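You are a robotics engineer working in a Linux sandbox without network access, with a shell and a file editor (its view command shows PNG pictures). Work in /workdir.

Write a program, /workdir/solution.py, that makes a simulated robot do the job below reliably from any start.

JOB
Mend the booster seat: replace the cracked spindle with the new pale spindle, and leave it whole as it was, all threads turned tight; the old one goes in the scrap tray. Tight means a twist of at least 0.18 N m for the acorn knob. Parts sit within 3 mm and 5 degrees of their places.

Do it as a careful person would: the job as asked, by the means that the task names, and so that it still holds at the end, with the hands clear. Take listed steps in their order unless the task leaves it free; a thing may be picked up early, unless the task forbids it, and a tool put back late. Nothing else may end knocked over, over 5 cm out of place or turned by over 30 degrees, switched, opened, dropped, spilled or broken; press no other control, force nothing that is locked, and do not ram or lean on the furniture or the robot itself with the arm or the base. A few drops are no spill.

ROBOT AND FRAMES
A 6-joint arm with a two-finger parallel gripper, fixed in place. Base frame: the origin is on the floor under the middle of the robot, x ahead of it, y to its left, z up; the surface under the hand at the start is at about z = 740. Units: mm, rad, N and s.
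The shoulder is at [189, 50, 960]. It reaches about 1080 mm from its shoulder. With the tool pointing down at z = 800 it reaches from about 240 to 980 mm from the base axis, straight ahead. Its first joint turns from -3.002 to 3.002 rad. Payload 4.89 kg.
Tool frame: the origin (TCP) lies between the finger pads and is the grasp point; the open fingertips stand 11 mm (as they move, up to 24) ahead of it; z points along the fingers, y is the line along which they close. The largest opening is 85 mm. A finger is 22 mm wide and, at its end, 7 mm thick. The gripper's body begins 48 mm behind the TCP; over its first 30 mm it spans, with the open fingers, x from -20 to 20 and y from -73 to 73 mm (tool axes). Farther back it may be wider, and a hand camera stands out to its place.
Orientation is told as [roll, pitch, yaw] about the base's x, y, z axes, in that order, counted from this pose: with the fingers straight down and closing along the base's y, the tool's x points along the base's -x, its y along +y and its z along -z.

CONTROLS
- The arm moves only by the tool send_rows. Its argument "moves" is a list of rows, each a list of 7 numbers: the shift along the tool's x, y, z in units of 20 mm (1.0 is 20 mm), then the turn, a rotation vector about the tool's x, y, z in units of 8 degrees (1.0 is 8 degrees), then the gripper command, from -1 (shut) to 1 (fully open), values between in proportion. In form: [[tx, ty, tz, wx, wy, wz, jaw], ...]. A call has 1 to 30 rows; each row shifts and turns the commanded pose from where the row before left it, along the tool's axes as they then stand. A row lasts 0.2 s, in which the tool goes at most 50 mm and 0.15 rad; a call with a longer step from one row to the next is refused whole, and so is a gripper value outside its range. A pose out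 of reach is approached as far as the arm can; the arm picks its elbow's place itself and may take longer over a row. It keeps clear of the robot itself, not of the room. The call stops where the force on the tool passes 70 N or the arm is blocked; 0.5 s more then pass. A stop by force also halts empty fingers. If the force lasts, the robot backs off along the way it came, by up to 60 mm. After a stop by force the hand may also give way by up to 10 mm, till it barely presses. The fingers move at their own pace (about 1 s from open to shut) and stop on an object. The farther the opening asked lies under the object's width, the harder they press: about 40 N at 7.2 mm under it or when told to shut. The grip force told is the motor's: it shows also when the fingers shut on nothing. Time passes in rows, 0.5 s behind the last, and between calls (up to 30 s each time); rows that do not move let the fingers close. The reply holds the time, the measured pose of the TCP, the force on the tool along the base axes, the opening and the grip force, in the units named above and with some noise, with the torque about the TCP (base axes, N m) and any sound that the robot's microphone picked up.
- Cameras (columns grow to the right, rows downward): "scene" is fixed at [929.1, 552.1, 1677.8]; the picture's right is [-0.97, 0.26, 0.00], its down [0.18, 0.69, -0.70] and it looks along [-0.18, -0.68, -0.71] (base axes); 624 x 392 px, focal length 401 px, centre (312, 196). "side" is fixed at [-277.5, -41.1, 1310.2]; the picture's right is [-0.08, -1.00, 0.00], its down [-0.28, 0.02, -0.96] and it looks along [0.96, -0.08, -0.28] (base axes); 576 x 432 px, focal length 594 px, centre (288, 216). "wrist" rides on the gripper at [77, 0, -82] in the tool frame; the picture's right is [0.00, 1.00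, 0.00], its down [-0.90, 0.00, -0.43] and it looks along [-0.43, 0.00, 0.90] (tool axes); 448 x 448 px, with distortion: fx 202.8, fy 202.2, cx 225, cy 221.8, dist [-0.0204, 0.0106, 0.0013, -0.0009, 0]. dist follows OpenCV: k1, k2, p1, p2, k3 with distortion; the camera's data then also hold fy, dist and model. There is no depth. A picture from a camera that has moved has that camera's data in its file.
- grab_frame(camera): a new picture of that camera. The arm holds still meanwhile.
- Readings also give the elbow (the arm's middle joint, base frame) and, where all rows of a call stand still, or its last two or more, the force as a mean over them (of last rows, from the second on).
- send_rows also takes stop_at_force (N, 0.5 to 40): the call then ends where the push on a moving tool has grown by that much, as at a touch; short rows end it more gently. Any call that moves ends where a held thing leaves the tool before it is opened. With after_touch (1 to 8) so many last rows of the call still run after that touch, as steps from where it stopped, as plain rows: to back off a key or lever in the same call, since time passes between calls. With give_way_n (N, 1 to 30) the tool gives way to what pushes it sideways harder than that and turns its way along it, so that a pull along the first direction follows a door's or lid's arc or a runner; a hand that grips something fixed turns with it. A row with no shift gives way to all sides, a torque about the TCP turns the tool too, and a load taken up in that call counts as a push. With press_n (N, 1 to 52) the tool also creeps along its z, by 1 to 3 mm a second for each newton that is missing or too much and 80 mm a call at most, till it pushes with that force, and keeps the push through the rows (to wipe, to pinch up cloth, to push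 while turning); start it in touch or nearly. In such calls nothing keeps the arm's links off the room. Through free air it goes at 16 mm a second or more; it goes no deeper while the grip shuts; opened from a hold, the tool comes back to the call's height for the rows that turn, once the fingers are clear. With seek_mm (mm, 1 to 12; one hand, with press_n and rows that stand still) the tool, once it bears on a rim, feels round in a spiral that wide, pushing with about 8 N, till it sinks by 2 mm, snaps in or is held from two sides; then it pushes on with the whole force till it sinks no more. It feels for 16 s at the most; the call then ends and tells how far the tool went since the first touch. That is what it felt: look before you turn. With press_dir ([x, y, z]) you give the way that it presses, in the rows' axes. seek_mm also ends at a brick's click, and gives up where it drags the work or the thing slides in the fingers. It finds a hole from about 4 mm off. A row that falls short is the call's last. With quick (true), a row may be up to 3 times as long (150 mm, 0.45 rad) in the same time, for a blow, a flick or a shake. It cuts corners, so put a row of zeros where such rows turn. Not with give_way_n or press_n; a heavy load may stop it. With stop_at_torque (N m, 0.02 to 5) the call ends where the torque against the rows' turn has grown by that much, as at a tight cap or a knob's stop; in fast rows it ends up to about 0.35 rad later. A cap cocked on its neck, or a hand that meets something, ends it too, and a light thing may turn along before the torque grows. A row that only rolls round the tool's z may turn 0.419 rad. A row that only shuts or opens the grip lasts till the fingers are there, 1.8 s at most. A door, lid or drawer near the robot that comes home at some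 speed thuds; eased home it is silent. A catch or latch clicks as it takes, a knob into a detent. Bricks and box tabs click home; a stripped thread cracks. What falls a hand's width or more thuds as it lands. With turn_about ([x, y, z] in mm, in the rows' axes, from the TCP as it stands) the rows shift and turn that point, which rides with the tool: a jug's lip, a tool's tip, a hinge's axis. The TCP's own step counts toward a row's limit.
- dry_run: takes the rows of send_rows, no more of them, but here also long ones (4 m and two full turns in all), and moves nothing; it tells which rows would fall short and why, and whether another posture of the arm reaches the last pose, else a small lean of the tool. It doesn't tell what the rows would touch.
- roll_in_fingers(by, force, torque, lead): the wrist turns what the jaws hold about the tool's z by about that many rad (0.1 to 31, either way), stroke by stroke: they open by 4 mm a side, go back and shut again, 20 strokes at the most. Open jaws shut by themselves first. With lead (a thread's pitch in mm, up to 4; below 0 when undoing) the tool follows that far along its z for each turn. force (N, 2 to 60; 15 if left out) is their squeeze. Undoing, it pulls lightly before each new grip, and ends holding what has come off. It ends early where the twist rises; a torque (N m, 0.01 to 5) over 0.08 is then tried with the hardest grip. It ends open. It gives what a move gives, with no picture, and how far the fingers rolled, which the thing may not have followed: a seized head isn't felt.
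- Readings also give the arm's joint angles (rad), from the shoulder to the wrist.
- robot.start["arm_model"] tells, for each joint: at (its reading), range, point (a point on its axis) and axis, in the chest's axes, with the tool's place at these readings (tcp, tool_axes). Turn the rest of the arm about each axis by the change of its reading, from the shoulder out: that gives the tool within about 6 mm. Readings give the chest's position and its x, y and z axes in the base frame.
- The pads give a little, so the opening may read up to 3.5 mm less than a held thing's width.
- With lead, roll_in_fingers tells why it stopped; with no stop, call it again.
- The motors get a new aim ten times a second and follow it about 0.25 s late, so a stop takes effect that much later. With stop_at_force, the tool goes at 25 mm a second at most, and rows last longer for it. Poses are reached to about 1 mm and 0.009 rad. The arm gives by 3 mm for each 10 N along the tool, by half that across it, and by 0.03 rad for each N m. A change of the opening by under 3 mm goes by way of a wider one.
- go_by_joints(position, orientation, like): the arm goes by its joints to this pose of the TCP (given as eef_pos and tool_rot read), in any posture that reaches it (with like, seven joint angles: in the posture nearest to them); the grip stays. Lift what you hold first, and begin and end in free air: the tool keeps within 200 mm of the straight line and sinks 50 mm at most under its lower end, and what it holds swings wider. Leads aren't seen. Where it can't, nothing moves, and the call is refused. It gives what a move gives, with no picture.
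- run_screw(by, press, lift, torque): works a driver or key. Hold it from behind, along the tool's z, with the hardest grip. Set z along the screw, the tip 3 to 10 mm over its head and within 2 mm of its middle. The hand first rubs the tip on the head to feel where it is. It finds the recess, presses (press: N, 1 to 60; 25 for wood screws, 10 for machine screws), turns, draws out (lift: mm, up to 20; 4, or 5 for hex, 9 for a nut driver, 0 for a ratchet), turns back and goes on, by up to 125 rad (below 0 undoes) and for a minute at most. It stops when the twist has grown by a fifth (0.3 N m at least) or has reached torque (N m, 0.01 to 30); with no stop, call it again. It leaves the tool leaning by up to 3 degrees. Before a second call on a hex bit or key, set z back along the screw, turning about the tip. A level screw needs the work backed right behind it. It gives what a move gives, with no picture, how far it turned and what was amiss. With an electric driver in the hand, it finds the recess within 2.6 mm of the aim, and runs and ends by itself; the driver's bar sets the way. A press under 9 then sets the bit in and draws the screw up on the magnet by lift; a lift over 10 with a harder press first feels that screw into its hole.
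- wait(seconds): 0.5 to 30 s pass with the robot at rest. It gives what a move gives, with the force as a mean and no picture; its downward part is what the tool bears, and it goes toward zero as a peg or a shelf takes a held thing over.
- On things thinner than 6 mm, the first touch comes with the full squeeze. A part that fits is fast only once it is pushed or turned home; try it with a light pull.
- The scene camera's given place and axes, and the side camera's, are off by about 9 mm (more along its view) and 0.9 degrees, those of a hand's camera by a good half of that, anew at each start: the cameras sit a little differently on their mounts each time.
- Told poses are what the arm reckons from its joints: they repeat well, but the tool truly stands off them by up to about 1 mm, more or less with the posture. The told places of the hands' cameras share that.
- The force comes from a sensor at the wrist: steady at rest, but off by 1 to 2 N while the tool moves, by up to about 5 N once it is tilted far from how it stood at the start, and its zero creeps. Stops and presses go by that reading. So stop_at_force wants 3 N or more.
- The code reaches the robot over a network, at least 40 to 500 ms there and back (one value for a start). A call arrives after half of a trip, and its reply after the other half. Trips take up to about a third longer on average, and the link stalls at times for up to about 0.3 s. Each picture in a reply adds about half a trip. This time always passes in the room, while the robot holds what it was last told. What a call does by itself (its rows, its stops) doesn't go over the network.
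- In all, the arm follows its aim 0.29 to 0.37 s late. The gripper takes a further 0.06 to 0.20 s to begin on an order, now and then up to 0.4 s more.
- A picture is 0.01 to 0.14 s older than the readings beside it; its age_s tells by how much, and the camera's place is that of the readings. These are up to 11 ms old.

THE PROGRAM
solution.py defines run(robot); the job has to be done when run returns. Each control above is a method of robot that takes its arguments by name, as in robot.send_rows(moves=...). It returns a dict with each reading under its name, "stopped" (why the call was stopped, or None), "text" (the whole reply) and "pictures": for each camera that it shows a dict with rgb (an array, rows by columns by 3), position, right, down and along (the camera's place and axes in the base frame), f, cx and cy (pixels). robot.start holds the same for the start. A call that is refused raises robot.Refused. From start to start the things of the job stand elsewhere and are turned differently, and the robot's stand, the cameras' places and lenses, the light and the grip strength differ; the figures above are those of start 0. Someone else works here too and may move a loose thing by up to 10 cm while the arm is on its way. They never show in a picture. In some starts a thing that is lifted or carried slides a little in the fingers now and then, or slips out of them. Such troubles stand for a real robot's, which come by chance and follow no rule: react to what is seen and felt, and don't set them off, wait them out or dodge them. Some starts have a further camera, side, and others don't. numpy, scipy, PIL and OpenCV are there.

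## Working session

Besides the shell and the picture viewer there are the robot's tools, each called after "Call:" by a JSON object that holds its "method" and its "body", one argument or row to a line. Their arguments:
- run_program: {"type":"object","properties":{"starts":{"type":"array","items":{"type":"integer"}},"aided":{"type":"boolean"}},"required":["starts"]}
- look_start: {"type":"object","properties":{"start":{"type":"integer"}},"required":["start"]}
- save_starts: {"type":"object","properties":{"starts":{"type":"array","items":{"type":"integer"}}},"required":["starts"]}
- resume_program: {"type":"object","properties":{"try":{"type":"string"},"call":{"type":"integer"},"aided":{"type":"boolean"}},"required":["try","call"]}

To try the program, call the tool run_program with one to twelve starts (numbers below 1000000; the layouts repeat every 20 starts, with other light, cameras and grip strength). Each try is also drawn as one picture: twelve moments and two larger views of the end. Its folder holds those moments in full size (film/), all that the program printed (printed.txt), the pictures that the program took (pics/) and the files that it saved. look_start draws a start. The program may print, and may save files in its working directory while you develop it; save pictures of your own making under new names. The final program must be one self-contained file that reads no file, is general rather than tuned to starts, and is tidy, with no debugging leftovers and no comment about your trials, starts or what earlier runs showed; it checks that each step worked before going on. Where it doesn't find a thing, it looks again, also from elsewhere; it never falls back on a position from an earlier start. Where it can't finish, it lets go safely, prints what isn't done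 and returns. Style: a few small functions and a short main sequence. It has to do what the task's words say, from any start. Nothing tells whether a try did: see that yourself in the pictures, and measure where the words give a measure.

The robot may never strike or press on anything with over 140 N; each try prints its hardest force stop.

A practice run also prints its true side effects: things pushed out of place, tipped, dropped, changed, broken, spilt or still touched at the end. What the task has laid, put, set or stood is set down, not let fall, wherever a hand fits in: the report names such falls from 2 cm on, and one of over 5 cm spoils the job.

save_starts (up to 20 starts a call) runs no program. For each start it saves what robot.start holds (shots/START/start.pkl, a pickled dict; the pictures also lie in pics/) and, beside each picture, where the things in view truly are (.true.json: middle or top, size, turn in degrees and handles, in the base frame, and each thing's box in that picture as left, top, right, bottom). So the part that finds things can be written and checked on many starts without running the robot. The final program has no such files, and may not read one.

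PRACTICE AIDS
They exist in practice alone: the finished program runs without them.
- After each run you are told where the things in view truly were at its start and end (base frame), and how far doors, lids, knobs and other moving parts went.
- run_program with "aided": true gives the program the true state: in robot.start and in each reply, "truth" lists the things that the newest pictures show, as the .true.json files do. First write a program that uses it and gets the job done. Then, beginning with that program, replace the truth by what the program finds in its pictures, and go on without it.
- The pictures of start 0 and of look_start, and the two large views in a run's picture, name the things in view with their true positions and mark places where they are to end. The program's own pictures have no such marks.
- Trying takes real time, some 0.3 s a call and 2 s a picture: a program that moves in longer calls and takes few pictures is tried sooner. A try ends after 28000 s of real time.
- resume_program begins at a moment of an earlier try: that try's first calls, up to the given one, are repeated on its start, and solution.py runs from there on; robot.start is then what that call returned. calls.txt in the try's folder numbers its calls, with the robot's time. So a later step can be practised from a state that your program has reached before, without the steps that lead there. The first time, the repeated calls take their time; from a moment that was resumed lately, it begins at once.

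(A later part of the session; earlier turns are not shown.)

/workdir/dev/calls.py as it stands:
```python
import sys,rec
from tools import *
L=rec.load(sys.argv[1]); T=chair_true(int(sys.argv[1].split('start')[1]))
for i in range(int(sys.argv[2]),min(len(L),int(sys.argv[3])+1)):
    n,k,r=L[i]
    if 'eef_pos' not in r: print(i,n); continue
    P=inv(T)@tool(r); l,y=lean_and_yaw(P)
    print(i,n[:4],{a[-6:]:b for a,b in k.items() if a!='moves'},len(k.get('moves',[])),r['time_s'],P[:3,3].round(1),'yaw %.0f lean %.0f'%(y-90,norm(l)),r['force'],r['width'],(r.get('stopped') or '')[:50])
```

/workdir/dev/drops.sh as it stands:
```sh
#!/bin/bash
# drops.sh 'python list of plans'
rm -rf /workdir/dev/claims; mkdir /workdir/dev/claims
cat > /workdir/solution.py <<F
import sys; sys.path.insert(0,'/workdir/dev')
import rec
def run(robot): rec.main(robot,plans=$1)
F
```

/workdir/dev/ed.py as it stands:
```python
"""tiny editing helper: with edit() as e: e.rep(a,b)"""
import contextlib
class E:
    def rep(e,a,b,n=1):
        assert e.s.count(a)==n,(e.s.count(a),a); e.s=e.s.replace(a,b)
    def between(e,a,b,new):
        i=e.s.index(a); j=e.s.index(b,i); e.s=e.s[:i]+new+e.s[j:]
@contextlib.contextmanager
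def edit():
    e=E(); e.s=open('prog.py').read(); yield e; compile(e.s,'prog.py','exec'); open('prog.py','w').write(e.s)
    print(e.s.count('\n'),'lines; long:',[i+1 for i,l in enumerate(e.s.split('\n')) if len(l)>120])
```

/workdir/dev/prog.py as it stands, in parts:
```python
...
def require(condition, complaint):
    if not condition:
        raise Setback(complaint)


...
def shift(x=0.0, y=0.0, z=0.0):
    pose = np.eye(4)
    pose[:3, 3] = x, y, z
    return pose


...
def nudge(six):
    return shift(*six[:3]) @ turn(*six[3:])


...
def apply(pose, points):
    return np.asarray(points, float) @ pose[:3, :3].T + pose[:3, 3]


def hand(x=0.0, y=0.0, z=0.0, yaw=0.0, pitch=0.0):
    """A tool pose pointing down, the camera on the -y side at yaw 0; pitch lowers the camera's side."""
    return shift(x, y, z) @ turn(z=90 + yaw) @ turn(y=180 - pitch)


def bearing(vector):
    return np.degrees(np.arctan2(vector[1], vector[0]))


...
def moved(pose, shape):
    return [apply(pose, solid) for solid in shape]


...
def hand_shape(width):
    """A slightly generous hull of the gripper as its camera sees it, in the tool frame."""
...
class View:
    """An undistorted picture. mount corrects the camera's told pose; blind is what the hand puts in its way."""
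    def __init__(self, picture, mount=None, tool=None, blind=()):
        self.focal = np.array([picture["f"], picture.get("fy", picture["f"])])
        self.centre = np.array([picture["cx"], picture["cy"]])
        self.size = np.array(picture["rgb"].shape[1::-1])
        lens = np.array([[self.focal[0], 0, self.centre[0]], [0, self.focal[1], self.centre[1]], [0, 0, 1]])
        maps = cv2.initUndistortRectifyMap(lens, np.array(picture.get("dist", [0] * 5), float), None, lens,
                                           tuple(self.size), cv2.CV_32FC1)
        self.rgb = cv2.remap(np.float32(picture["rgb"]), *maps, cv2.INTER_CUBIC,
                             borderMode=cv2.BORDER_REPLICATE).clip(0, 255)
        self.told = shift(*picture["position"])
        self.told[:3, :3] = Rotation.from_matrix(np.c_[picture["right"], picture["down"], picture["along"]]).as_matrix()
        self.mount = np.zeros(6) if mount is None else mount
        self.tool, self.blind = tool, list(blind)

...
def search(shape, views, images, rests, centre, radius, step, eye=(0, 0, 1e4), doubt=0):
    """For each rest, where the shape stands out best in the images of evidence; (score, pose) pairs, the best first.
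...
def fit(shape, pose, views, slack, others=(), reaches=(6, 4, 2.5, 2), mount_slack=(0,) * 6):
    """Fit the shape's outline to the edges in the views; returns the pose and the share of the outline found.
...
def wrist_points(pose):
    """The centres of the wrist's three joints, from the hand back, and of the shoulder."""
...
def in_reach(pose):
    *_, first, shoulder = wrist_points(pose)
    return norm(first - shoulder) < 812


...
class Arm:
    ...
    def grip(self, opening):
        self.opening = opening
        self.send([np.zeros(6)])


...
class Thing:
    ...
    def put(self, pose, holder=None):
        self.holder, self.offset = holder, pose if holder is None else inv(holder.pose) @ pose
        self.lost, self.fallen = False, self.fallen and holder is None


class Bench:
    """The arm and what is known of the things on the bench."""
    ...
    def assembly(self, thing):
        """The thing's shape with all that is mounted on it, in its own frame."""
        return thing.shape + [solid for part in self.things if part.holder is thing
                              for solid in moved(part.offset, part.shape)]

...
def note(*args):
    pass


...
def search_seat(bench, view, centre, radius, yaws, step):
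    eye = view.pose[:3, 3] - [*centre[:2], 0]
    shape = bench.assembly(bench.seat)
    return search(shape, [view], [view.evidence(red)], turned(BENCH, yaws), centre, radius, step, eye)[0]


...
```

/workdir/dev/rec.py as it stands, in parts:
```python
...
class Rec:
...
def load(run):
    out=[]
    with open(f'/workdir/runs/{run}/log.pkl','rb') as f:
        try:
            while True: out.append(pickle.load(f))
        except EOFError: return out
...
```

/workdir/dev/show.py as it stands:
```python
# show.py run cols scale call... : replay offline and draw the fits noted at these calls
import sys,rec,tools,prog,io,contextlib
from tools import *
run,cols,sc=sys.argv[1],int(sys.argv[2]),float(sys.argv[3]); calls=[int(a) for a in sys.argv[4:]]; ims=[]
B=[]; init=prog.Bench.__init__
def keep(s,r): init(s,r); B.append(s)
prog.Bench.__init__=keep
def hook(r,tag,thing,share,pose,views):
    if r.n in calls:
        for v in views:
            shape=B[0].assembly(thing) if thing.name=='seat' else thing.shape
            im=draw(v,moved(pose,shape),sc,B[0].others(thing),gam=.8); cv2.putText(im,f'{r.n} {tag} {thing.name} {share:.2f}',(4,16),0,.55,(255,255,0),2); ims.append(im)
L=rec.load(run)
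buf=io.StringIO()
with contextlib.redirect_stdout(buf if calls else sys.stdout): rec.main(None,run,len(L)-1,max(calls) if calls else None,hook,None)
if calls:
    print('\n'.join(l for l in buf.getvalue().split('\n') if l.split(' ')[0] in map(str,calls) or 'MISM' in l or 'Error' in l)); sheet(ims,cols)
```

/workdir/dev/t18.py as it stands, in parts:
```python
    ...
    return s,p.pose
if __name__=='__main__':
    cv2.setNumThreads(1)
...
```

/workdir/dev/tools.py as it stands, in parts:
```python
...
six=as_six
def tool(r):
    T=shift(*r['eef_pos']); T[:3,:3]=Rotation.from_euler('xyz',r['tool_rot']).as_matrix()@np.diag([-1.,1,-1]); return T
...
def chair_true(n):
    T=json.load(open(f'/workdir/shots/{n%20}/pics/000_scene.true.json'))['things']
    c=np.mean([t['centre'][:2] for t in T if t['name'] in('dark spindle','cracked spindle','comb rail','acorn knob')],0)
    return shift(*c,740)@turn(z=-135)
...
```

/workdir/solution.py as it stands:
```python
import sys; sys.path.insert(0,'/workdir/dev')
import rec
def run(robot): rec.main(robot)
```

```bash
cd /workdir/dev; cat ../runs/026_start34/notes.txt | head -60; python3 calls.py 026_start34 18 50
```

```text
4 4s first seat 0.94 
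14 23s survey seat 0.65 
14 23s crack  0.00  [1.1799999475479126, 4.630000114440918, 1.1299999952316284, 1.2999999523162842]
21 37s find 0.52 tray 0.86 
21 37s find 0.64 new spindle 0.78 
25 45s track seat 0.76 
33 58s find 0.68 seat 0.84 
37 64s track seat 0.81 
45 76s find 0.67 seat 0.89 
49 82s track seat 0.80 
57 95s find 0.71 seat 0.90 
61 100s track seat 0.79 
69 112s find 0.67 seat 0.89 
73 118s track seat 0.79 
81 130s find 0.67 seat 0.91 
85 136s track seat 0.81 
18 send {} 13 34.7 [ 209.6 -128.5  383.8] yaw 0 lean 0 [0.1, 0.1, -0.4] 85.1 
19 grab_frame
20 send {} 6 37.3 [ 380.  -105.3  383.3] yaw 0 lean 0 [0.6, 0.2, -0.4] 85.1 
21 grab_frame
22 send {} 1 41.2 [ 379.6 -105.3  383.3] yaw 0 lean 0 [0.1, 0.2, -0.1] 38.4 
23 send {} 9 43.9 [112.   21.9 324.2] yaw 0 lean 0 [0.7, 0.2, 0.0] 38.4 
24 send {} 2 45.1 [114.5  22.4 312. ] yaw 0 lean 0 [-0.3, -0.1, 0.5] 38.4 
25 grab_frame
26 send {} 2 46.9 [114.1   3.8 292.8] yaw 0 lean 0 [0.3, 0.0, 0.0] 38.4 
27 send {} 2 48.2 [113.2   3.  290.6] yaw 0 lean 0 [0.1, -0.6, 0.2] 38.4 
28 send {'_force': 5} 1 50.2 [112.6   2.9 275.6] yaw 0 lean 0 [1.5, 1.0, -0.4] 38.7 stopped in row 1: the force on the tool changed by
29 send {} 1 51.2 [112.5   2.8 275.8] yaw 0 lean 0 [1.0, 0.7, 0.2] 38.4 
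30 send {} 1 52.7 [112.7   2.9 275.7] yaw 0 lean 0 [0.2, 0.0, -0.3] 52.5 
31 send {'_force': 10} 2 55.6 [112.9   2.9 325.3] yaw 0 lean 0 [0.0, 0.1, -1.4] 52.5 
32 send {} 6 57.6 [   8.8 -115.   380.3] yaw 0 lean 0 [0.2, -0.2, -0.9] 52.5 
33 grab_frame
34 send {} 1 60.5 [   9.1 -114.7  380.3] yaw 0 lean 0 [0.8, 0.5, -1.4] 38.4 
35 send {} 6 62.5 [112.9  25.1 321.9] yaw 1 lean 0 [0.1, 0.3, -0.7] 38.4 
36 send {} 2 63.8 [113.8  24.8 308.9] yaw 0 lean 0 [0.2, -0.4, -0.4] 38.4 
37 grab_frame
38 send {} 2 65.7 [113.6   4.5 289.8] yaw 0 lean 0 [0.4, -0.1, -0.5] 38.4 
39 send {} 2 67.0 [113.2   3.5 286.8] yaw 1 lean 0 [-0.1, -0.5, -0.3] 38.4 
40 send {'_force': 5} 1 68.8 [112.8   3.8 273.9] yaw 0 lean 0 [1.1, 1.0, -0.7] 38.7 stopped in row 1: the force on the tool changed by
41 send {} 1 69.9 [113.1   3.6 274.3] yaw 0 lean 0 [0.8, 1.4, 0.2] 38.7 
42 send {} 1 71.4 [113.7   3.8 273.9] yaw 0 lean 0 [0.5, -0.2, -0.6] 52.8 
43 send {'_force': 10} 2 74.4 [113.7   3.6 323.9] yaw 0 lean 0 [0.5, 0.0, -0.9] 52.8 
44 send {} 6 76.5 [   9.5 -114.2  379.9] yaw 0 lean 0 [0.1, 0.3, -0.4] 52.8 
45 grab_frame
46 send {} 1 78.7 [   9.5 -114.   379.9] yaw 0 lean 0 [0.4, 0.1, -0.3] 37.6 
47 send {} 6 80.9 [115.8  24.5 322.6] yaw -0 lean 0 [0.4, 0.0, -0.2] 38.1 
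48 send {} 2 82.2 [114.6  24.7 308.9] yaw -0 lean 0 [0.1, -0.4, 0.3] 37.6 
49 grab_frame
50 send {} 2 84.0 [115.2   3.1 290.3] yaw 0 lean 0 [0.0, -1.0, 0.6] 37.6 
```

```bash
cd /workdir/dev; python3 show.py 026_start34 3 1.3 4 14; grep -h "survey\|first" ../runs/02[3-6]_*/notes.txt | awk '{print $3,$5}' | sort | uniq -c; cat tools.py
```

```text
4 4s first seat 0.94 
14 23s survey seat 0.65 
14 23s crack  0.00  [1.1799999475479126, 4.630000114440918, 1.1299999952316284, 1.2999999523162842]
      1 first 0.85
      1 first 0.86
      2 first 0.89
      1 first 0.90
      3 first 0.91
      4 first 0.92
      2 first 0.93
      5 first 0.94
      2 first 0.95
      9 first 0.96
     12 first 0.97
      6 first 0.98
      1 survey 0.65
      3 survey 0.83
      1 survey 0.84
      1 survey 0.85
      1 survey 0.86
      4 survey 0.87
      4 survey 0.88
      4 survey 0.89
      5 survey 0.90
      8 survey 0.91
     10 survey 0.92
      6 survey 0.93
import pickle,json,glob,sys,time
import numpy as np,cv2
np.set_printoptions(precision=2,suppress=True,linewidth=180)
import prog as V
from prog import *
six=as_six
def tool(r):
    T=shift(*r['eef_pos']); T[:3,:3]=Rotation.from_euler('xyz',r['tool_rot']).as_matrix()@np.diag([-1.,1,-1]); return T
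def loadviews(run,mount):
    log=pickle.load(open(f'/workdir/runs/{run}/log.pkl','rb'))
    return [View(g["pictures"]["wrist"],mount,tool(r),moved(tool(r),hand_shape(r['width']))) for r,g in log if 'wrist' in g['pictures']],[g.get('truth') for r,g in log if 'wrist' in g['pictures']]
def truth(n): return {t['name']:t for f in glob.glob(f'/workdir/shots/{n%20}/pics/*.true.json') for t in json.load(open(f))['things']}
def chair_true(n):
    T=json.load(open(f'/workdir/shots/{n%20}/pics/000_scene.true.json'))['things']
    c=np.mean([t['centre'][:2] for t in T if t['name'] in('dark spindle','cracked spindle','comb rail','acorn knob')],0)
    return shift(*c,740)@turn(z=-135)
def chair_shape(sockets=SOCKETS,rail=True,knobs=POSTS):
    s=list(V.SEAT)
    for x in sockets: s+=moved(shift(x,0,SOCKET_FLOOR),V.SPINDLE)
    if rail: s+=moved(shift(z=RAIL_BOTTOM),V.RAIL)
    for x in knobs: s+=moved(shift(x,0,KNOB_BOTTOM),V.KNOB)
    return s
def draw(view,shape,s=2,others=(),hand=True,gam=1):
    im=cv2.resize((255*(view.rgb[:,:,::-1]/255)**gam).astype(np.uint8),None,fx=s,fy=s,interpolation=cv2.INTER_CUBIC)
    def dot(p,c): cv2.circle(im,tuple(np.round(((p+.5)*s-.5)*8).astype(int)),7,c,-1,cv2.LINE_AA,3)
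    if hand and view.blind:
        p,_=outline(view.blind,view.pose[:3,3],.015)
        for q in view.project(p[~hidden(p+(view.pose[:3,3]-p)*.01,view.pose[:3,3],view.blind)]):
            if abs(q).max()<2000: dot(q,(255,0,255))
    if len(shape):
        p,n=visible_outline(view,shape,others)
        if len(p):
            px=view.project(p); o,c=edge_offsets(view,px,n,2)
            for q,oo,cc in zip(px,o,c): dot(q,(0,255,0) if abs(oo)<.8 and cc>4 else (255,128,0))
    return im
def sheet(ims,cols,name='m'):
    ims=list(ims); H=max(i.shape[0] for i in ims);W=max(i.shape[1] for i in ims)
    ims=[cv2.copyMakeBorder(i,0,H-i.shape[0],0,W-i.shape[1],0) for i in ims]
    while len(ims)%cols: ims.append(np.zeros_like(ims[0]))
    cv2.imwrite(f'/workdir/v/{name}.png',np.vstack([np.hstack(ims[r:r+cols]) for r in range(0,len(ims),cols)]))
MS=(5,5,8,.7,.7,.7)
def calibrated(n):
    m=np.zeros(6); vs,tr=loadviews(f'012_start{n}',m); T=chair_true(n)
    T,q=fit(chair_shape(),T,vs[:1],(20,20,0,0,0,5),reaches=(10,6,3),mount_slack=MS)
    T,q=fit(chair_shape(),T,vs[:5],(20,20,2,0,0,5),reaches=(10,6,4,2.5,2),mount_slack=MS)
    return vs,T,m,q
def data(pat='*'):
    out=[]
    for f in sorted(glob.glob(f'/workdir/dev/data/{pat}.pkl')):
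        for d in pickle.load(open(f,'rb')):
            d['run']=f.split('/')[-1][:-4]
            for v in d['views']:
                if v.rgb.dtype==np.uint8: v.rgb=v.rgb.view(U8)
            out.append(d)
    return out
class U8(np.ndarray): pass
def views_of(d):
    import copy
    vs=[copy.copy(v) for v in d['views']]
    for v in vs: v.rgb=np.asarray(v.rgb,np.float32); v.mount=v.mount.copy()
    return vs
def shape_of(name): return V.KNOB if 'knob' in name else V.SPINDLE if 'spindle' in name else getattr(V,name.upper())
def others_of(d): return [s for n,p in d['others'] for s in moved(p,shape_of(n))]
def assembly_of(d): return shape_of(d['name'])+[s for n,p in d['parts'] for s in moved(p,shape_of(n))]
def crop(view,shape,others=(),size=360,pad=1.25,gam=.8):
    px=view.project(np.concatenate([s.reshape(-1,3) for s in shape])).clip(0,447); c=(px.max(0)+px.min(0))/2; h=max((px.max(0)-px.min(0)).max()*pad/2,12); s=size/(2*h)
    M=np.array([[s,0,size/2-s*c[0]],[0,s,size/2-s*c[1]]])
    im=cv2.warpAffine((255*(view.rgb[:,:,::-1]/255)**gam).astype(np.uint8),M,(size,size),flags=cv2.INTER_CUBIC)
    p,n=visible_outline(view,shape,others)
    if len(p):
        px=view.project(p); o,cc=edge_offsets(view,px,n,2)
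        for q,oo,k in zip(px,o,cc): cv2.circle(im,tuple(np.round((M@np.r_[q,1])*8).astype(int)),9,(0,255,0) if abs(oo)<.8 and k>4 else (255,128,0),-1,cv2.LINE_AA,3)
    return im
```

View /workdir/dev/v/m.png

```text
The path /workdir/dev/v/m.png does not exist. Please provide a valid path.
```

View /workdir/v/m.png

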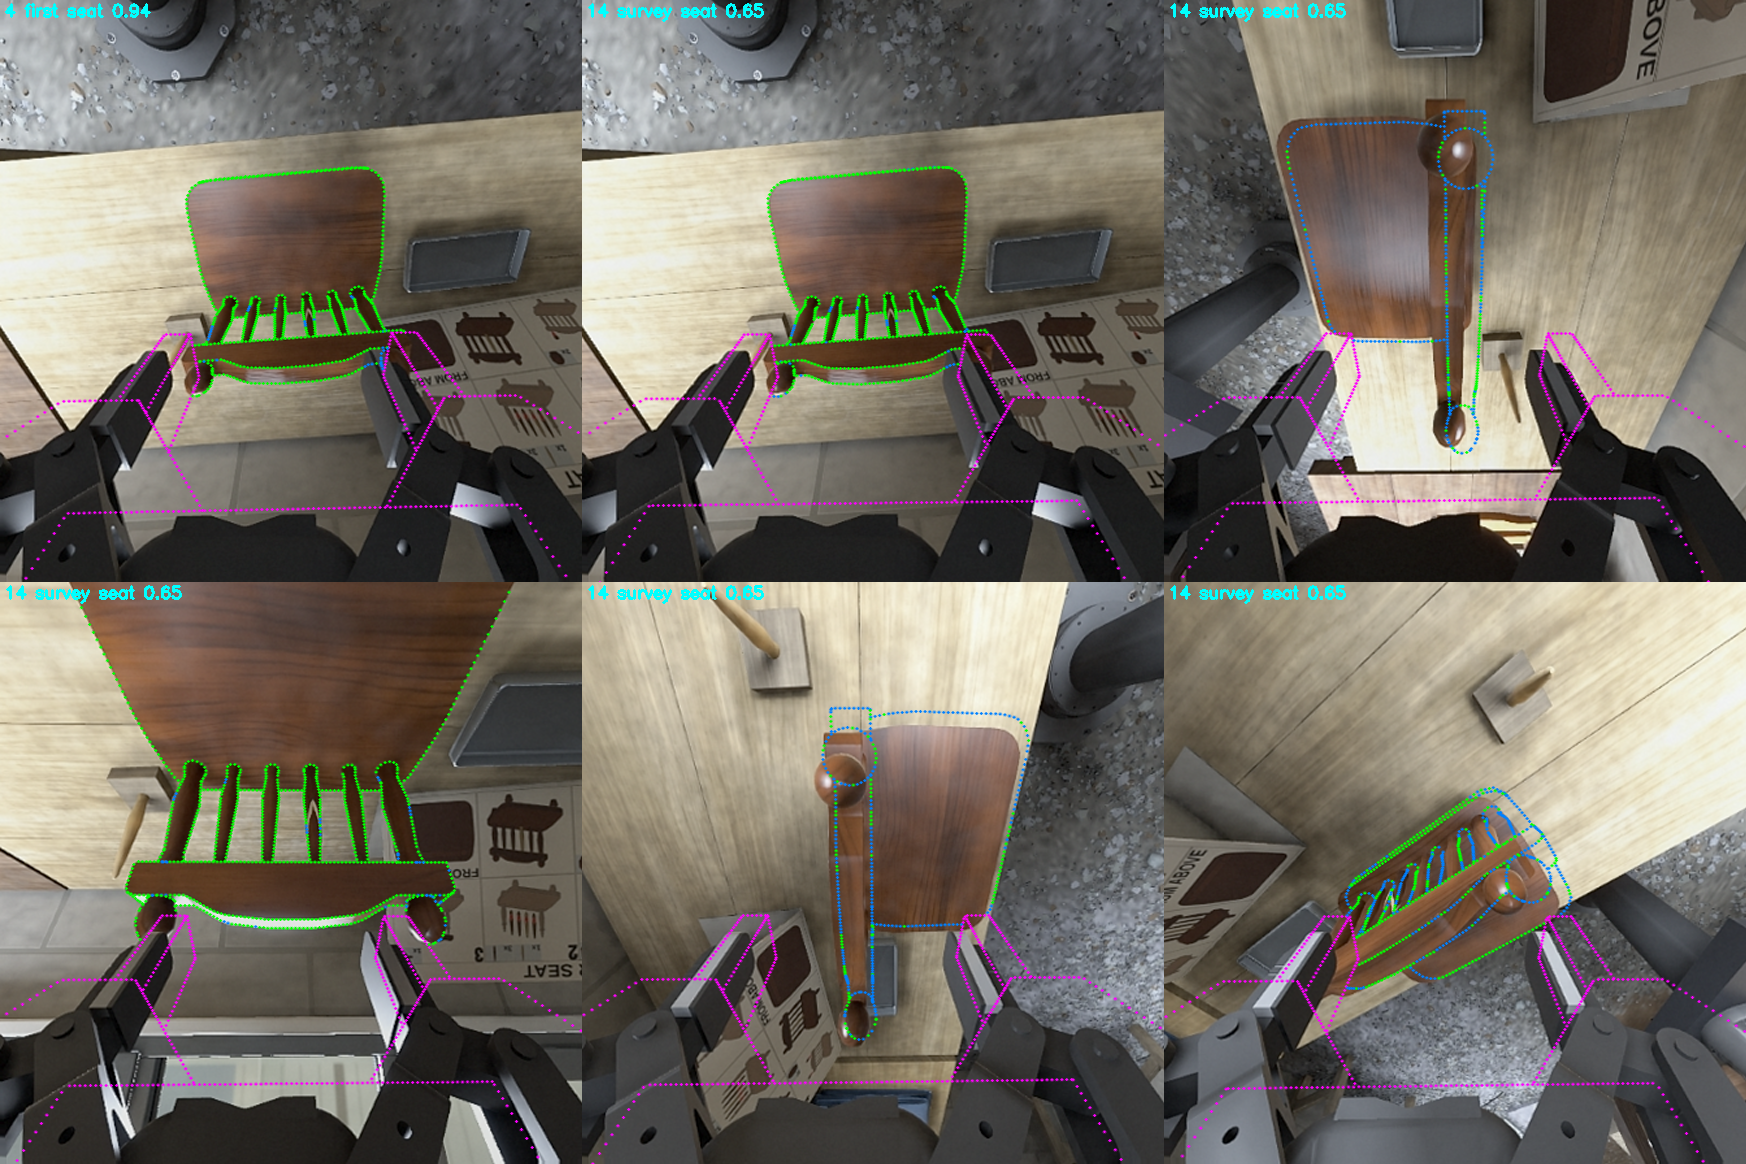

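```bash
cd /workdir/dev; cat > t19.py <<'E'
import rec,glob
from tools import *
def rr(p):
    *_,f,s=wrist_points(p); return norm(f-s)
# reach: measured distance against the elbow's angle
rows=[]
for run in ['026_start32','026_start30','026_start35']:
    L=rec.load(run)
    for i,(n,k,r) in enumerate(L):
        if 'eef_pos' in r: rows.append((rr(tool(r)),np.degrees(r['joint angles'][3]),'out of reach' in r['text'],run,i,r['joint angles']))
rows.sort(key=lambda r:-r[0])
for r in rows[:40:2]: print('%.1f %.1f'%r[:2],*r[2:])
print([l for l in rec.load('026_start32')[83][2]['text'].split('\n') if 'reach' in l])
print(L[0][2]['arm_model'])
for n in range(20):
    T=chair_true(n)
    print(n,T[:2,3].round(),[round(rr(T@shift(-105,0,0)@hand(z=z))) for z in (261,273,290,300)],[round(rr(T@hand(z=z,yaw=90))) for z in (230,277,303,310)])
E
python3 t19.py
```

```text
817.2 1.1 False 026_start32 91 [-0.391, 1.11, 0.0, 0.019, 1.131, 1.566, 0.4]
817.0 1.1 False 026_start32 112 [-0.389, 1.107, 0.0, 0.019, 1.133, 1.573, 0.394]
816.9 1.3 True 026_start32 104 [-0.387, 1.105, 0.0, 0.023, 1.134, 1.573, 0.394]
816.9 1.3 False 026_start32 98 [-0.391, 1.107, 0.0, 0.023, 1.134, 1.566, 0.391]
816.8 1.1 True 026_start32 90 [-0.391, 1.11, 0.0, 0.019, 1.131, 1.566, 0.4]
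816.6 1.1 True 026_start32 111 [-0.389, 1.107, 0.0, 0.019, 1.133, 1.573, 0.394]
812.1 13.1 False 026_start30 187 [-0.195, 1.054, 0.0, 0.229, 1.281, 1.569, 0.597]
811.4 13.5 False 026_start30 169 [-0.18, 1.023, 0.0, 0.236, 1.26, 1.573, 0.611]
810.7 14.4 False 026_start30 184 [-0.19, 1.134, 0.0, 0.251, 1.384, 1.569, 0.6]
810.6 14.6 False 026_start32 78 [-0.391, 1.007, 0.0, 0.255, 1.262, 1.571, 0.394]
810.3 14.6 False 026_start32 99 [-0.389, 1.007, 0.0, 0.255, 1.262, 1.573, 0.401]
809.8 14.9 False 026_start32 15 [-0.173, 0.925, 0.0, 0.26, 1.187, 1.569, 0.609]
809.7 15.4 False 026_start32 92 [-0.387, 1.002, 0.0, 0.269, 1.271, 1.578, 0.403]
809.7 15.2 False 026_start32 88 [-0.391, 1.019, 0.0, 0.265, 1.283, 1.566, 0.401]
809.3 15.9 False 026_start30 183 [-0.197, 1.023, 0.0, 0.278, 1.299, 1.569, 0.595]
808.9 16.1 False 026_start32 81 [-0.391, 1.012, 0.0, 0.281, 1.295, 1.569, 0.396]
808.9 16.4 False 026_start32 102 [-0.389, 1.009, 0.0, 0.286, 1.295, 1.573, 0.394]
808.9 16.1 False 026_start32 79 [-0.391, 1.012, 0.0, 0.281, 1.293, 1.569, 0.396]
808.8 16.2 False 026_start32 85 [-0.391, 0.995, 0.0, 0.283, 1.279, 1.569, 0.396]
808.8 16.5 False 026_start32 95 [-0.391, 1.009, 0.0, 0.288, 1.297, 1.566, 0.393]
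['out of reach, approached as far as the arm can: row 2 (row 2: joint 3 at its end (1 is at the shoulder); short by 26.0 mm and 0.0 rad)']
{'at': [-0.0096, -0.15464, 0.0, 1.48388, 1.32959, 1.56992, -0.00977], 'range': [[-2.96706, 2.96706], [-1.65806, 1.95477], [0.0, 0.0], [0.03491, 2.86234], [-1.15192, 4.76475], [-2.96706, 2.96706], [-3.05433, 3.05433]], 'point': [[60.0, 0.0, 0.0], [61.3, 138.0, 0.0], [61.3, 138.0, 0.0], [-5.4, 7.6, 419.9], [375.2, 4.0, 513.7], [376.4, 131.0, 513.7], [476.4, 130.1, 413.8]], 'axis': [[0.0, 0.0, 1.0], [0.0096, 1.0, 0.0], [0.0, 0.0, 0.0], [0.0096, 1.0, 0.0], [-0.0096, -1.0, 0.0], [-1.0, 0.0096, -0.0004], [0.0004, 0.0009, -1.0]], 'slides': [False, False, False, False, False, False, False], 'tcp': [476.5, 130.2, 271.7], 'tool_axes': [[-1.0, -0.0002, -0.0004], [-0.0002, 1.0, 0.0009], [0.0004, 0.0009, -1.0]]}
0 [ 684. -190.] [659, 664, 672, 677] [595, 616, 629, 633]
1 [ 649. -225.] [634, 639, 647, 652] [574, 597, 610, 614]
2 [ 755. -260.] [737, 741, 748, 753] [679, 697, 709, 712]
3 [ 649. -296.] [651, 656, 664, 669] [601, 622, 635, 639]
4 [ 684. -190.] [659, 664, 672, 677] [595, 616, 629, 633]
5 [ 755. -260.] [737, 741, 748, 753] [679, 697, 709, 712]
6 [ 578. -225.] [572, 578, 587, 592] [515, 539, 554, 558]
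7 [ 685. -331.] [693, 698, 705, 710] [645, 665, 677, 680]
8 [ 614. -260.] [611, 616, 625, 630] [557, 580, 594, 598]
9 [ 720. -225.] [697, 702, 710, 714] [636, 656, 668, 672]
10 [ 791. -295.] [777, 782, 788, 792] [722, 740, 751, 754]
11 [ 720. -366.] [735, 740, 747, 751] [690, 709, 720, 723]
12 [ 826. -260.] [802, 806, 812, 816] [742, 759, 770, 773]
13 [ 720. -295.] [713, 718, 725, 730] [660, 680, 692, 695]
14 [ 755. -260.] [737, 741, 748, 753] [679, 697, 709, 712]
15 [ 755. -331.] [755, 760, 766, 770] [705, 723, 734, 737]
16 [ 755. -260.] [737, 741, 748, 753] [679, 697, 709, 712]
17 [ 578. -296.] [591, 596, 605, 610] [544, 567, 581, 585]
18 [ 755. -190.] [724, 729, 736, 740] [658, 678, 689, 693]
19 [ 685. -331.] [693, 698, 705, 710] [645, 665, 677, 680]
```

```bash
cd /workdir/dev; python3 - <<'E'
from ed import edit
with edit() as e:
    e.rep('''def in_reach(pose):
    *_, first, shoulder = wrist_points(pose)
    return norm(first - shoulder) < 812
''','''def in_reach(pose, margin=6):
    *_, first, shoulder = wrist_points(pose)
    return norm(first - shoulder) < ARM_LENGTH - margin
''')
    e.rep('require(in_reach(target), "a place is out of reach")','require(in_reach(target, 0), "a place is out of reach")')
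    e.rep("STROKE = 310.0 ","ARM_LENGTH = 818.0  # from shoulder to wrist\nSTROKE = 310.0 ")
    e.rep("408 ** 2 - norm(first - shoulder) ** 2 / 4))]","ARM_LENGTH ** 2 - norm(first - shoulder) ** 2)) / 2]")
    e.between('def measure_seat(bench):','def crack_score','''def fit_with_mount(bench, views):
    """Fit the seat and the hand camera's mount together; returns the seat's pose and the share of its outline found.

    The first view alone cannot tell a shift of the one from a shift of the other, so several shifts are tried.
    """
    seat, camera, mount, fits = bench.seat, views[0].pose, bench.mount.copy(), []
    for x, y in product((0, -7, 7, -14, 14), repeat=2):
        bench.mount[:] = mount + np.r_[np.array([x, y, 0]) @ views[0].told[:3, :3], 0, 0, 0]
        pose, share = fit(bench.assembly(seat), views[0].pose @ inv(camera) @ seat.pose, views, (20, 20, 2, 0, 0, 5),
                          (), (10, 6, 4, 2.5, 2), MOUNT_SLACK)
        fits.append((pose, share, bench.mount.copy()))
        if share > 0.82:
            break
    pose, share, bench.mount[:] = max(fits, key=itemgetter(1))
    return pose, share


def measure_seat(bench):
    """Find the seat, and from five views of it also how the hand camera sits on its mount."""
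    seat, shape = bench.seat, bench.assembly(bench.seat)
    scene = View(bench.robot.grab_frame(camera="scene")["pictures"]["scene"])
    seat.put(search_seat(bench, scene, (550, 0), 700, range(0, 360, 10), 8)[1])
    bench.arm.grip(85)
    frame, yaws = seat.pose, bearing(seat.pose[:2, 0]) + np.arange(-42, 43, 6)
    for x, y in ((0, -110), (120, -140), (-120, -140), (0, -220)):
        bench.mount[:] = 0
        views = [bench.look(frame @ hand(x, y, 380))]
        pose = search_seat(bench, views[0], frame[:2, 3], 160, yaws, 5)[1]
        pose, share = fit(shape, pose, views, (20, 20, 0, 0, 0, 5), (), (14, 10, 6, 3), MOUNT_SLACK)
        note("first", seat, share, pose, views)
        if share > 0.55:
            break
    require(share > 0.55, "the seat was not found")
    seat.put(pose)
    for place in (hand(-30, -10, 320, -90), hand(0, -90, 295, 0, 35), hand(30, -10, 320, 90), hand(60, 30, 320, 145)):
        views.append(bench.look(seat.pose @ place))
    pose, share = fit_with_mount(bench, views)
    note("survey", seat, share, pose, views)
    require(share > 0.68, "the views of the seat do not agree")
    seat.put(pose)
    return views


''')
    e.rep("TIGHT = 0.3  # N m\n","MOUNT_SLACK = (5, 5, 8, 0.7, 0.7, 0.7)\nTIGHT = 0.3  # N m\n")
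E
cat > t20.py <<'E'
# survey calibration under extra mount errors
import rec,glob,sys,os,copy
from tools import *
import prog
from multiprocessing import Pool
def one(a):
    run,seed=a
    L=[]
    with open(f'/workdir/runs/{run}/log.pkl','rb') as f:
        for _ in range(16): L.append(pickle.load(f))
    rng=np.random.default_rng(seed); d=rng.normal(size=6)*[4,4,5,.5,.5,.5]*(seed>0)
    for n,k,r in L:
        if n=='grab_frame' and 'wrist' in r['pictures']:
            p=r['pictures']['wrist']; T=shift(*p['position']); T[:3,:3]=np.c_[p['right'],p['down'],p['along']]; T=T@nudge(d)
            p['position'],p['right'],p['down'],p['along']=T[:3,3],T[:3,0],T[:3,1],T[:3,2]
    R=rec.Rec(None,L,15,None,None); R.say=lambda *a:None
    b=prog.Bench(R); out={}
    prog.note=lambda tag,th,sh,*a: out.__setitem__(tag,sh)
    b.travel=lambda t:None
    pics=[(i,L[i-1][2]) for i in range(2,16) if L[i][0]=='grab_frame']
    def look(pose=None):
        i,r=pics.pop(0); return View(L[i][2]['pictures']['wrist'],b.mount,tool(r),moved(tool(r),hand_shape(r['width'])))
    b.look=look; n=[0]; f0=prog.fit
    def f(*a,**k): n[0]+=1; return f0(*a,**k)
    prog.fit=f; t=time.process_time()
    try: prog.measure_seat(b)
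    except BaseException as e: out['err']=repr(e)
    prog.fit=f0
    e=six(inv(chair_true(int(run.split('start')[1])))@b.seat.pose)
    return run,seed,out,n[0],time.process_time()-t,b.mount.copy(),e
if __name__=='__main__':
    runs=[p.split('/')[-1] for p in sorted(glob.glob('/workdir/runs/02[3-6]_*'))]
    jobs=[(r,s*(i*7+s)) for i,r in enumerate(runs) for s in map(int,sys.argv[1:])]
    with Pool(os.cpu_count()) as P:
        for run,seed,out,n,t,m,e in P.imap(one,jobs): print(run,seed,{k:(round(float(v),2) if k!='err' else v) for k,v in out.items()},n,'%.0fs'%t,m.round(1),e[[0,1,2,5]].round(1),flush=True)
E
nproc; OMP_NUM_THREADS=1 OPENBLAS_NUM_THREADS=1 timeout 550 python3 t20.py 0
```

```text
1363 lines; long: []
2
023_start14 0 {'first': 0.94, 'survey': 0.91} 2 2s [-3.2 -3.5  6.6  0.  -0.5 -0.1] [-0.2  0.5  0.4 -0.1]
023_start15 0 {'first': 0.97, 'survey': 0.92} 2 2s [-1.6  0.   1.6  0.   0.5 -0. ] [-0.3  0.1  0.1  0. ]
023_start18 0 {'first': 0.93, 'survey': 0.92} 2 2s [ 3.4 -4.8 -1.7  0.1  0.7 -0.3] [0.3 0.3 0.5 0. ]
023_start19 0 {'first': 0.93, 'survey': 0.87} 2 2s [-6.   2.2  4.8 -0.4  0.   0.1] [ 1.5  0.   1.  -0.1]
023_start21 0 {'first': 0.98, 'survey': 0.91} 2 2s [ 4.2 -2.1 -4.5 -0.1 -0.5  0.1] [-0.6 -1.  -0.4  0.1]
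023_start22 0 {'first': 0.97, 'survey': 0.91} 2 2s [-0.5  6.  -1.1  0.4  0.3 -0.2] [-0.5  0.   0.3 -0.1]
023_start23 0 {'first': 0.96, 'survey': 0.88} 2 2s [-0.2  2.8  0.3 -0.4  0.6  0.5] [0.4 0.2 0.6 0. ]
023_start24 0 {'first': 0.97, 'survey': 0.9} 2 2s [-3.6  0.8 -4.8 -0.3 -0.3  0.1] [-0.5 -0.3 -0.2  0. ]
023_start25 0 {'first': 0.91, 'survey': 0.92} 2 2s [-1.2 -8.2  4.5 -0.5 -0.3  0.1] [-0.1  0.3 -0.3 -0. ]
023_start26 0 {'first': 0.96, 'survey': 0.89} 2 2s [-9.2 -2.9  2.1  0.   0.2  0.3] [-0.2  0.2  0.7  0. ]
023_start27 0 {'first': 0.97, 'survey': 0.93} 2 2s [-0.5  1.   2.   0.1 -0.3  0.3] [-0.4 -0.   0.1 -0. ]
023_start28 0 {'first': 0.96, 'survey': 0.91} 2 2s [ 0.7 -1.9 -5.8 -0.2  0.3 -0.5] [0.4 0.  0.6 0.1]
024_start0 0 {'first': 0.96, 'survey': 0.89} 2 2s [ 0.3  2.4 -2.6 -0.5  0.4 -0. ] [ 0.  -0.3  0.2  0.1]
024_start10 0 {'first': 0.97, 'survey': 0.92} 2 2s [-1.7  0.8 -0.4 -0.6  0.4  0.3] [-0.8  0.3  1.7  0. ]
024_start11 0 {'first': 0.98, 'survey': 0.93} 2 2s [-0.  -5.7 -1.   0.  -0.   0.2] [ 0.9  0.4  0.4 -0.1]
024_start13 0 {'first': 0.89, 'survey': 0.87} 2 2s [ 2.3 -5.8 15.5 -0.1  1.  -0.3] [0.2 0.4 0.  0.1]
024_start17 0 {'first': 0.9, 'survey': 0.91} 2 2s [-3.9  3.3 -6.2 -0.2 -0.6  0.6] [-0.3 -0.3  0.2  0.2]
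024_start2 0 {'first': 0.97, 'survey': 0.91} 2 2s [ 1.7  0.1 -3.  -0.3 -0.  -0.1] [-0.2  0.2 -0.5  0.2]
024_start3 0 {'first': 0.94, 'survey': 0.85} 2 2s [ 0.8 -3.4  1.4 -0.1  0.3 -0.1] [-0.2  0.6 -0.  -0. ]
024_start4 0 {'first': 0.97, 'survey': 0.88} 2 1s [ 0.2  1.8 -4.8  0.   1.  -0.6] [-0.5  0.3  0.9  0.2]
024_start5 0 {'first': 0.96, 'survey': 0.89} 2 2s [-0.7  6.5 11.7 -0.1 -0.4 -0.2] [ 0.3 -0.1  0.1 -0.1]
024_start6 0 {'first': 0.92, 'survey': 0.91} 2 2s [-3.2  0.6 -0.2 -0.  -0.2  0.4] [-0.4 -0.  -0.2  0. ]
024_start7 0 {'first': 0.96, 'survey': 0.91} 2 2s [-1.7 -6.9 -7.5  0.2  0.1  0.3] [ 0.2 -0.6 -0.8 -0.1]
024_start8 0 {'first': 0.85, 'survey': 0.83} 2 1s [ 2.3 -0.6 -0.6 -0.7 -0.5 -0. ] [ 0.3 -0.2  0.4 -0.1]
025_start0 0 {'first': 0.96, 'survey': 0.9} 2 2s [ 0.4  2.4 -2.6 -0.5  0.4 -0. ] [-0.1 -0.1  0.2  0.1]
025_start10 0 {'first': 0.97, 'survey': 0.92} 2 2s [-1.6  0.9 -0.5 -0.6  0.4  0.3] [-0.7  0.2  1.9  0. ]
025_start11 0 {'first': 0.98, 'survey': 0.93} 2 2s [-0.  -6.1 -0.8  0.  -0.   0.2] [ 0.8  0.4  0.1 -0.1]
025_start13 0 {'first': 0.89, 'survey': 0.86} 2 2s [ 2.2 -5.7 15.4 -0.1  1.  -0.3] [0.1 0.3 0.1 0. ]
025_start17 0 {'first': 0.91, 'survey': 0.92} 2 2s [-3.9  3.2 -6.1 -0.2 -0.6  0.6] [-0.3 -0.3  0.   0.2]
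025_start2 0 {'first': 0.96, 'survey': 0.9} 2 2s [ 1.9  0.3 -3.4 -0.3 -0.1  0. ] [-0.1  0.3 -0.  -0. ]
025_start3 0 {'first': 0.92, 'survey': 0.87} 2 2s [ 1.  -3.5  1.4 -0.1  0.3 -0.1] [-0.2  0.8  0.   0. ]
025_start4 0 {'first': 0.98, 'survey': 0.88} 2 2s [ 0.3  1.5 -4.6 -0.   1.  -0.6] [-0.4  0.4  0.6  0.2]
025_start5 0 {'first': 0.97, 'survey': 0.89} 2 2s [-0.7  6.6 11.6 -0.  -0.4 -0.2] [ 0.3 -0.1  0.2 -0. ]
025_start6 0 {'first': 0.92, 'survey': 0.92} 2 2s [-3.2  0.4 -0.2 -0.1 -0.2  0.3] [-0.5  0.1 -0.3  0. ]
025_start7 0 {'first': 0.96, 'survey': 0.9} 2 1s [-1.6 -6.8 -7.5  0.2  0.1  0.4] [ 0.1 -0.6 -0.8 -0.1]
025_start8 0 {'first': 0.86, 'survey': 0.83} 2 2s [ 2.  -0.5 -0.6 -0.7 -0.5 -0.1] [ 0.3 -0.2  0.4 -0. ]
026_start20 0 {'first': 0.95, 'survey': 0.87} 2 2s [-1.8 -1.3 10.4 -0.3  0.1  0.8] [-0.4  0.4  0.8  0.1]
026_start29 0 {'first': 0.91, 'survey': 0.92} 2 2s [-0.9 -0.9  7.4  0.2 -0.   0.3] [-0.1  0.6  0.8  0.2]
026_start30 0 {'first': 0.92, 'survey': 0.83} 2 2s [-3.2  6.   0.1 -0.3 -0.   0.2] [ 0.  -0.1  0.4 -0.2]
026_start31 0 {'first': 0.98, 'survey': 0.93} 2 2s [ 0.6  2.2  1.  -0.4 -0.4  0.4] [-1.2 -0.7 -0.1  0. ]
026_start32 0 {'first': 0.97, 'survey': 0.92} 2 2s [ 5.3 -3.8 -8.7 -0.1  0.3  0.3] [-0.1  0.6  1.6 -0.1]
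026_start33 0 {'first': 0.95, 'survey': 0.88} 2 1s [-0.6  2.9  1.2 -0.1  0.3 -0.1] [ 0.4  0.8  0.9 -0. ]
026_start34 0 {'first': 0.94, 'survey': 0.93} 4 3s [ 9.1 -5.4 -0.  -0.3  1.2 -0.1] [ 0.2 -0.   0.  -0. ]
026_start35 0 {'first': 0.98, 'survey': 0.93} 2 1s [-1.6  3.7  1.   0.   0.4 -0.1] [-0.   0.5  0.5  0.1]
026_start36 0 {'first': 0.94, 'survey': 0.84} 2 2s [-2.4 -2.3 -6.7 -0.1 -0.3 -0.1] [-0.7 -0.9 -0.3  0. ]
026_start37 0 {'first': 0.97, 'survey': 0.92} 2 2s [ 3.9  0.8  2.8  0.1  0.3 -0.1] [-0.6 -0.5 -0.6 -0.1]
026_start38 0 {'first': 0.94, 'survey': 0.9} 2 2s [-2.  -3.   5.   0.5  0.8 -0.3] [ 0.1 -0.3 -0.2  0.2]
026_start39 0 {'first': 0.97, 'survey': 0.93} 2 2s [ 6.9 -4.3 -6.8 -0.1  0.1  0.1] [-0.  -0.   0.7  0. ]
```

```bash
cd /workdir/dev; OMP_NUM_THREADS=1 OPENBLAS_NUM_THREADS=1 timeout 570 python3 t20.py 1 2 > t20.out; awk '{print}' t20.out | python3 -c "
import sys,re
n=0
for l in sys.stdin:
    e=[float(x) for x in l.rsplit('[',1)[1].strip(' ]\n').split()]; n+=1
    k=int(re.search(r'} (\d+) ',l).group(1))
    if k>3 or 'err' in l or max(map(abs,e))>1.8: print(l,end='')
print(n)"
```

```text
023_start14 1 {'first': 0.93, 'survey': 0.9} 4 3s [-4.6 -6.8  4.8  0.7 -1.  -0.3] [-0.2  0.5  0.4 -0.1]
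023_start15 8 {'first': 0.95, 'survey': 0.92} 12 9s [5.6 5.3 8.3 0.2 1.7 0.1] [-0.3  0.1  0.1  0. ]
023_start18 15 {'first': 0.92, 'survey': 0.92} 4 3s [ 9.1 -1.2 -3.6  0.3  0.5 -0.7] [0.3 0.3 0.5 0. ]
023_start21 60 {'first': 0.95, 'survey': 0.91} 4 3s [ 8.3 -0.7 -8.6  0.5  0.1 -0.4] [-0.6 -1.  -0.4  0.1]
023_start24 102 {'first': 0.96, 'survey': 0.9} 7 5s [-6.2 -7.7 -9.6  0.2  0.  -0.3] [-0.5 -0.3 -0.2  0. ]
023_start25 57 {'first': 0.91, 'survey': 0.91} 7 5s [ -2.6 -10.1  -3.2  -1.2  -0.4  -0.1] [-0.1  0.3 -0.3 -0. ]
023_start26 130 {'first': 0.95, 'survey': 0.89} 7 5s [-10.2  -6.5   5.8  -0.1   0.2  -0.4] [-0.3  0.2  0.7  0. ]
023_start28 158 {'first': 0.92, 'survey': 0.91} 7 5s [-8.2 -3.6  1.2  0.2 -0.1  1.1] [0.4 0.  0.6 0.1]
024_start10 92 {'first': 0.93, 'survey': 0.92} 12 9s [ 8.1  4.6  6.4  0.1  0.6 -0.2] [-0.8  0.3  1.7  0. ]
024_start17 113 {'first': 0.9, 'survey': 0.92} 7 5s [-10.1   1.5  -5.9   0.9  -1.1  -0.7] [-0.3 -0.3  0.2  0.2]
024_start2 242 {'first': 0.93, 'survey': 0.91} 12 9s [ 6.7  7.6 -4.5  0.2  1.  -0.2] [-0.2  0.2 -0.5  0.2]
024_start3 127 {'first': 0.93, 'survey': 0.85} 12 9s [ 7.3  3.8 -1.   0.2  1.2 -0.9] [-0.2  0.6 -0.1 -0. ]
024_start6 298 {'first': 0.92, 'survey': 0.91} 7 6s [-3.9 -8.3 -6.5  0.4 -0.5  0.7] [-0.4 -0.  -0.2  0. ]
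025_start10 176 {'first': 0.96, 'survey': 0.92} 2 2s [-0.7 -0.8  2.3 -1.4  0.6  1.6] [-0.7  0.2  1.9  0. ]
025_start11 183 {'first': 0.97, 'survey': 0.93} 7 6s [-4.8 -7.4 -5.7 -0.6  0.1  1.2] [ 0.9  0.4  0.1 -0.1]
025_start13 190 {'first': 0.9, 'survey': 0.86} 4 3s [  4.2 -10.6  18.1   0.3   1.6  -0.3] [0.1 0.3 0.1 0. ]
025_start3 424 {'first': 0.92, 'survey': 0.87} 4 3s [ 8.6 -3.7 -0.2 -0.5  0.3 -0.5] [-0.2  0.8  0.1  0. ]
026_start34 295 {'first': 0.93, 'survey': 0.93} 4 4s [ 10.3 -10.9  -6.3  -0.6   0.6   0.3] [ 0.2 -0.   0.1 -0. ]
026_start34 592 {'first': 0.93, 'survey': 0.93} 6 5s [14.2 -8.7  1.   0.1  0.8  0.3] [ 0.2 -0.   0.1 -0. ]
026_start36 309 {'first': 0.92, 'survey': 0.84} 4 4s [ 3.7 -6.6 -3.7  0.7  0.9 -0.1] [-0.7 -0.9 -0.3 -0. ]
026_start36 620 {'first': 0.96, 'survey': 0.84} 7 5s [-3.9 -5.2 -7.4  0.5 -0.4  0.1] [-0.7 -0.9 -0.3  0. ]
026_start37 316 {'first': 0.96, 'survey': 0.92} 14 12s [14.  -1.7 12.8  0.2 -0.3 -0.3] [-0.6 -0.5 -0.6 -0.1]
026_start38 323 {'first': 0.93, 'survey': 0.9} 7 5s [-4.6 -9.4 -6.1  0.1  0.3 -0. ] [ 0.1 -0.3 -0.2  0.2]
026_start38 648 {'first': 0.93, 'survey': 0.9} 4 3s [-3.6 -9.   3.2  1.   1.5 -0. ] [ 0.1 -0.3 -0.1  0.2]
026_start39 662 {'first': 0.97, 'survey': 0.93} 4 3s [  6.2 -12.1  -7.8   0.1  -0.8   0.6] [-0.  -0.1  0.7  0.1]
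96
```

```bash
cd /workdir/dev; cat t10.py | head -40; ls ../runs | sed 's/_start.*//' | sort | uniq -c | tail -12; grep -l "slipped out" ../runs/*/printed.txt | while read f; do if ! grep -q plan $f; then echo $f; grep -m2 "slipped\|left the" $f; fi; done
```

```text
# for every fall in the given runs: crop round the true place of the fallen part, in the first two pictures after it
import rec,sys,re
from tools import *
ims=[]
for run in sys.argv[1:]:
    L=rec.load(run); T=chair_true(int(run.split('start')[1]))
    for i,(n,k,r) in enumerate(L):
        if n=='send_rows' and r['width']<1 and L[i-1][2].get('width',0)>5:
            pics=[j for j in range(i,len(L)) if L[j][0]=='grab_frame'][:2]
            odd=[]
            for j in pics:
                for t in L[j][2].get('truth',[]):
                    if t.get('tilt',0)>5 and not(t['name']=='cracked spindle' and norm(np.array(t['centre'])[:2]-apply(T,[-310,-18,0])[:2])<40 and t['centre'][2]<755): odd.append(t)
            print(run,i,apply(inv(T),r['eef_pos']).round(),{(t['name'],tuple(apply(inv(T),t['centre']).round().astype(int).tolist()),t['tilt']) for t in odd})
            if pics:
                im=L[pics[0]][2]['pictures']['wrist']['rgb'][:330,:,::-1].copy(); im=cv2.resize(im,None,fx=.8,fy=.8,interpolation=cv2.INTER_AREA); cv2.putText(im,f'{run[4:]} {i}',(4,16),0,.55,(255,255,0),2); ims.append(im)
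sheet(ims,5)
      1 015
      1 016
      1 017
      1 018
      1 019
      2 020
      6 021
     12 022
     12 023
     12 024
     12 025
     12 026
```

```bash
cd /workdir/dev; cat > t21.py <<'E'
import rec,glob,os
from tools import *
for p in sorted(glob.glob('/workdir/runs/02[0-6]_*')):
    run=p.split('/')[-1]
    if not os.path.exists(p+'/log.pkl'): continue
    L=rec.load(run); T=chair_true(int(run.split('start')[1]))
    for i,(n,k,r) in enumerate(L):
        if n=='send_rows' and 'left the' in (r.get('stopped') or '') :
            j=max(j for j in range(i) if L[j][0]=='send_rows' and L[j][2]['width']>L[j+1][2].get('width',99)+5 and j+1<i)
            print(run,i,'plan' if L[0][2].get('plan') else '', 'grasp at',apply(inv(T),L[j+1][2]['eef_pos']).round(),'call',j+1,'w',L[j+1][2]['width'],'-> lost at',apply(inv(T),r['eef_pos']).round(),'dt %.1f'%(r['time_s']-L[j+1][2]['time_s']),r['stopped'][:60])
E
python3 t21.py; ls ../runs/023_start14
```

```text
023_start14 275  grasp at [-105.    0.  268.] call 116 w 27.5 -> lost at [382. -13. 288.] dt 285.7 stopped in row 8: the held thing left the tool; the commande
023_start19 207  grasp at [-103.   -0.  269.] call 120 w 27.8 -> lost at [-19. -61. 357.] dt 186.3 stopped in row 2: the held thing left the tool; the commande
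024_start11 170 plan grasp at [  1.   0. 323.] call 146 w 0.0 -> lost at [  1.  -0. 297.] dt 44.5 stopped in row 2: the held thing left the tool; the commande
024_start11 279 plan grasp at [  1.  -0. 297.] call 170 w 0.0 -> lost at [249.  91. 319.] dt 244.3 stopped in row 8: the held thing left the tool; the commande
024_start8 142 plan grasp at [-105.    0.  267.] call 118 w 27.5 -> lost at [  1.  -0. 319.] dt 52.1 stopped in row 3: the held thing left the tool; the commande
025_start13 169 plan grasp at [-21. -81. 398.] call 168 w 4.4 -> lost at [-21. -81. 397.] dt 1.1 stopped in row 1: the held thing left the tool; the commande
calls.txt
film
film.png
log.pkl
notes.txt
pics
printed.txt
solution.py
```

```bash
cd /workdir/dev; cp prog.py prog_v9.py; ./drops.sh "[{'rail1':50},{'rail1':88},{'rail1':380},{'rail2':60},{'rail2':330},{'new1':60},{'new1':420},{'cracked1':90},{'cracked1':330},{'right1':40},{'left2':60},{'right2':300}]"; cat ../solution.py
```

```text
import sys; sys.path.insert(0,'/workdir/dev')
import rec
def run(robot): rec.main(robot,plans=[{'rail1':50},{'rail1':88},{'rail1':380},{'rail2':60},{'rail2':330},{'new1':60},{'new1':420},{'cracked1':90},{'cracked1':330},{'right1':40},{'left2':60},{'right2':300}])
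```

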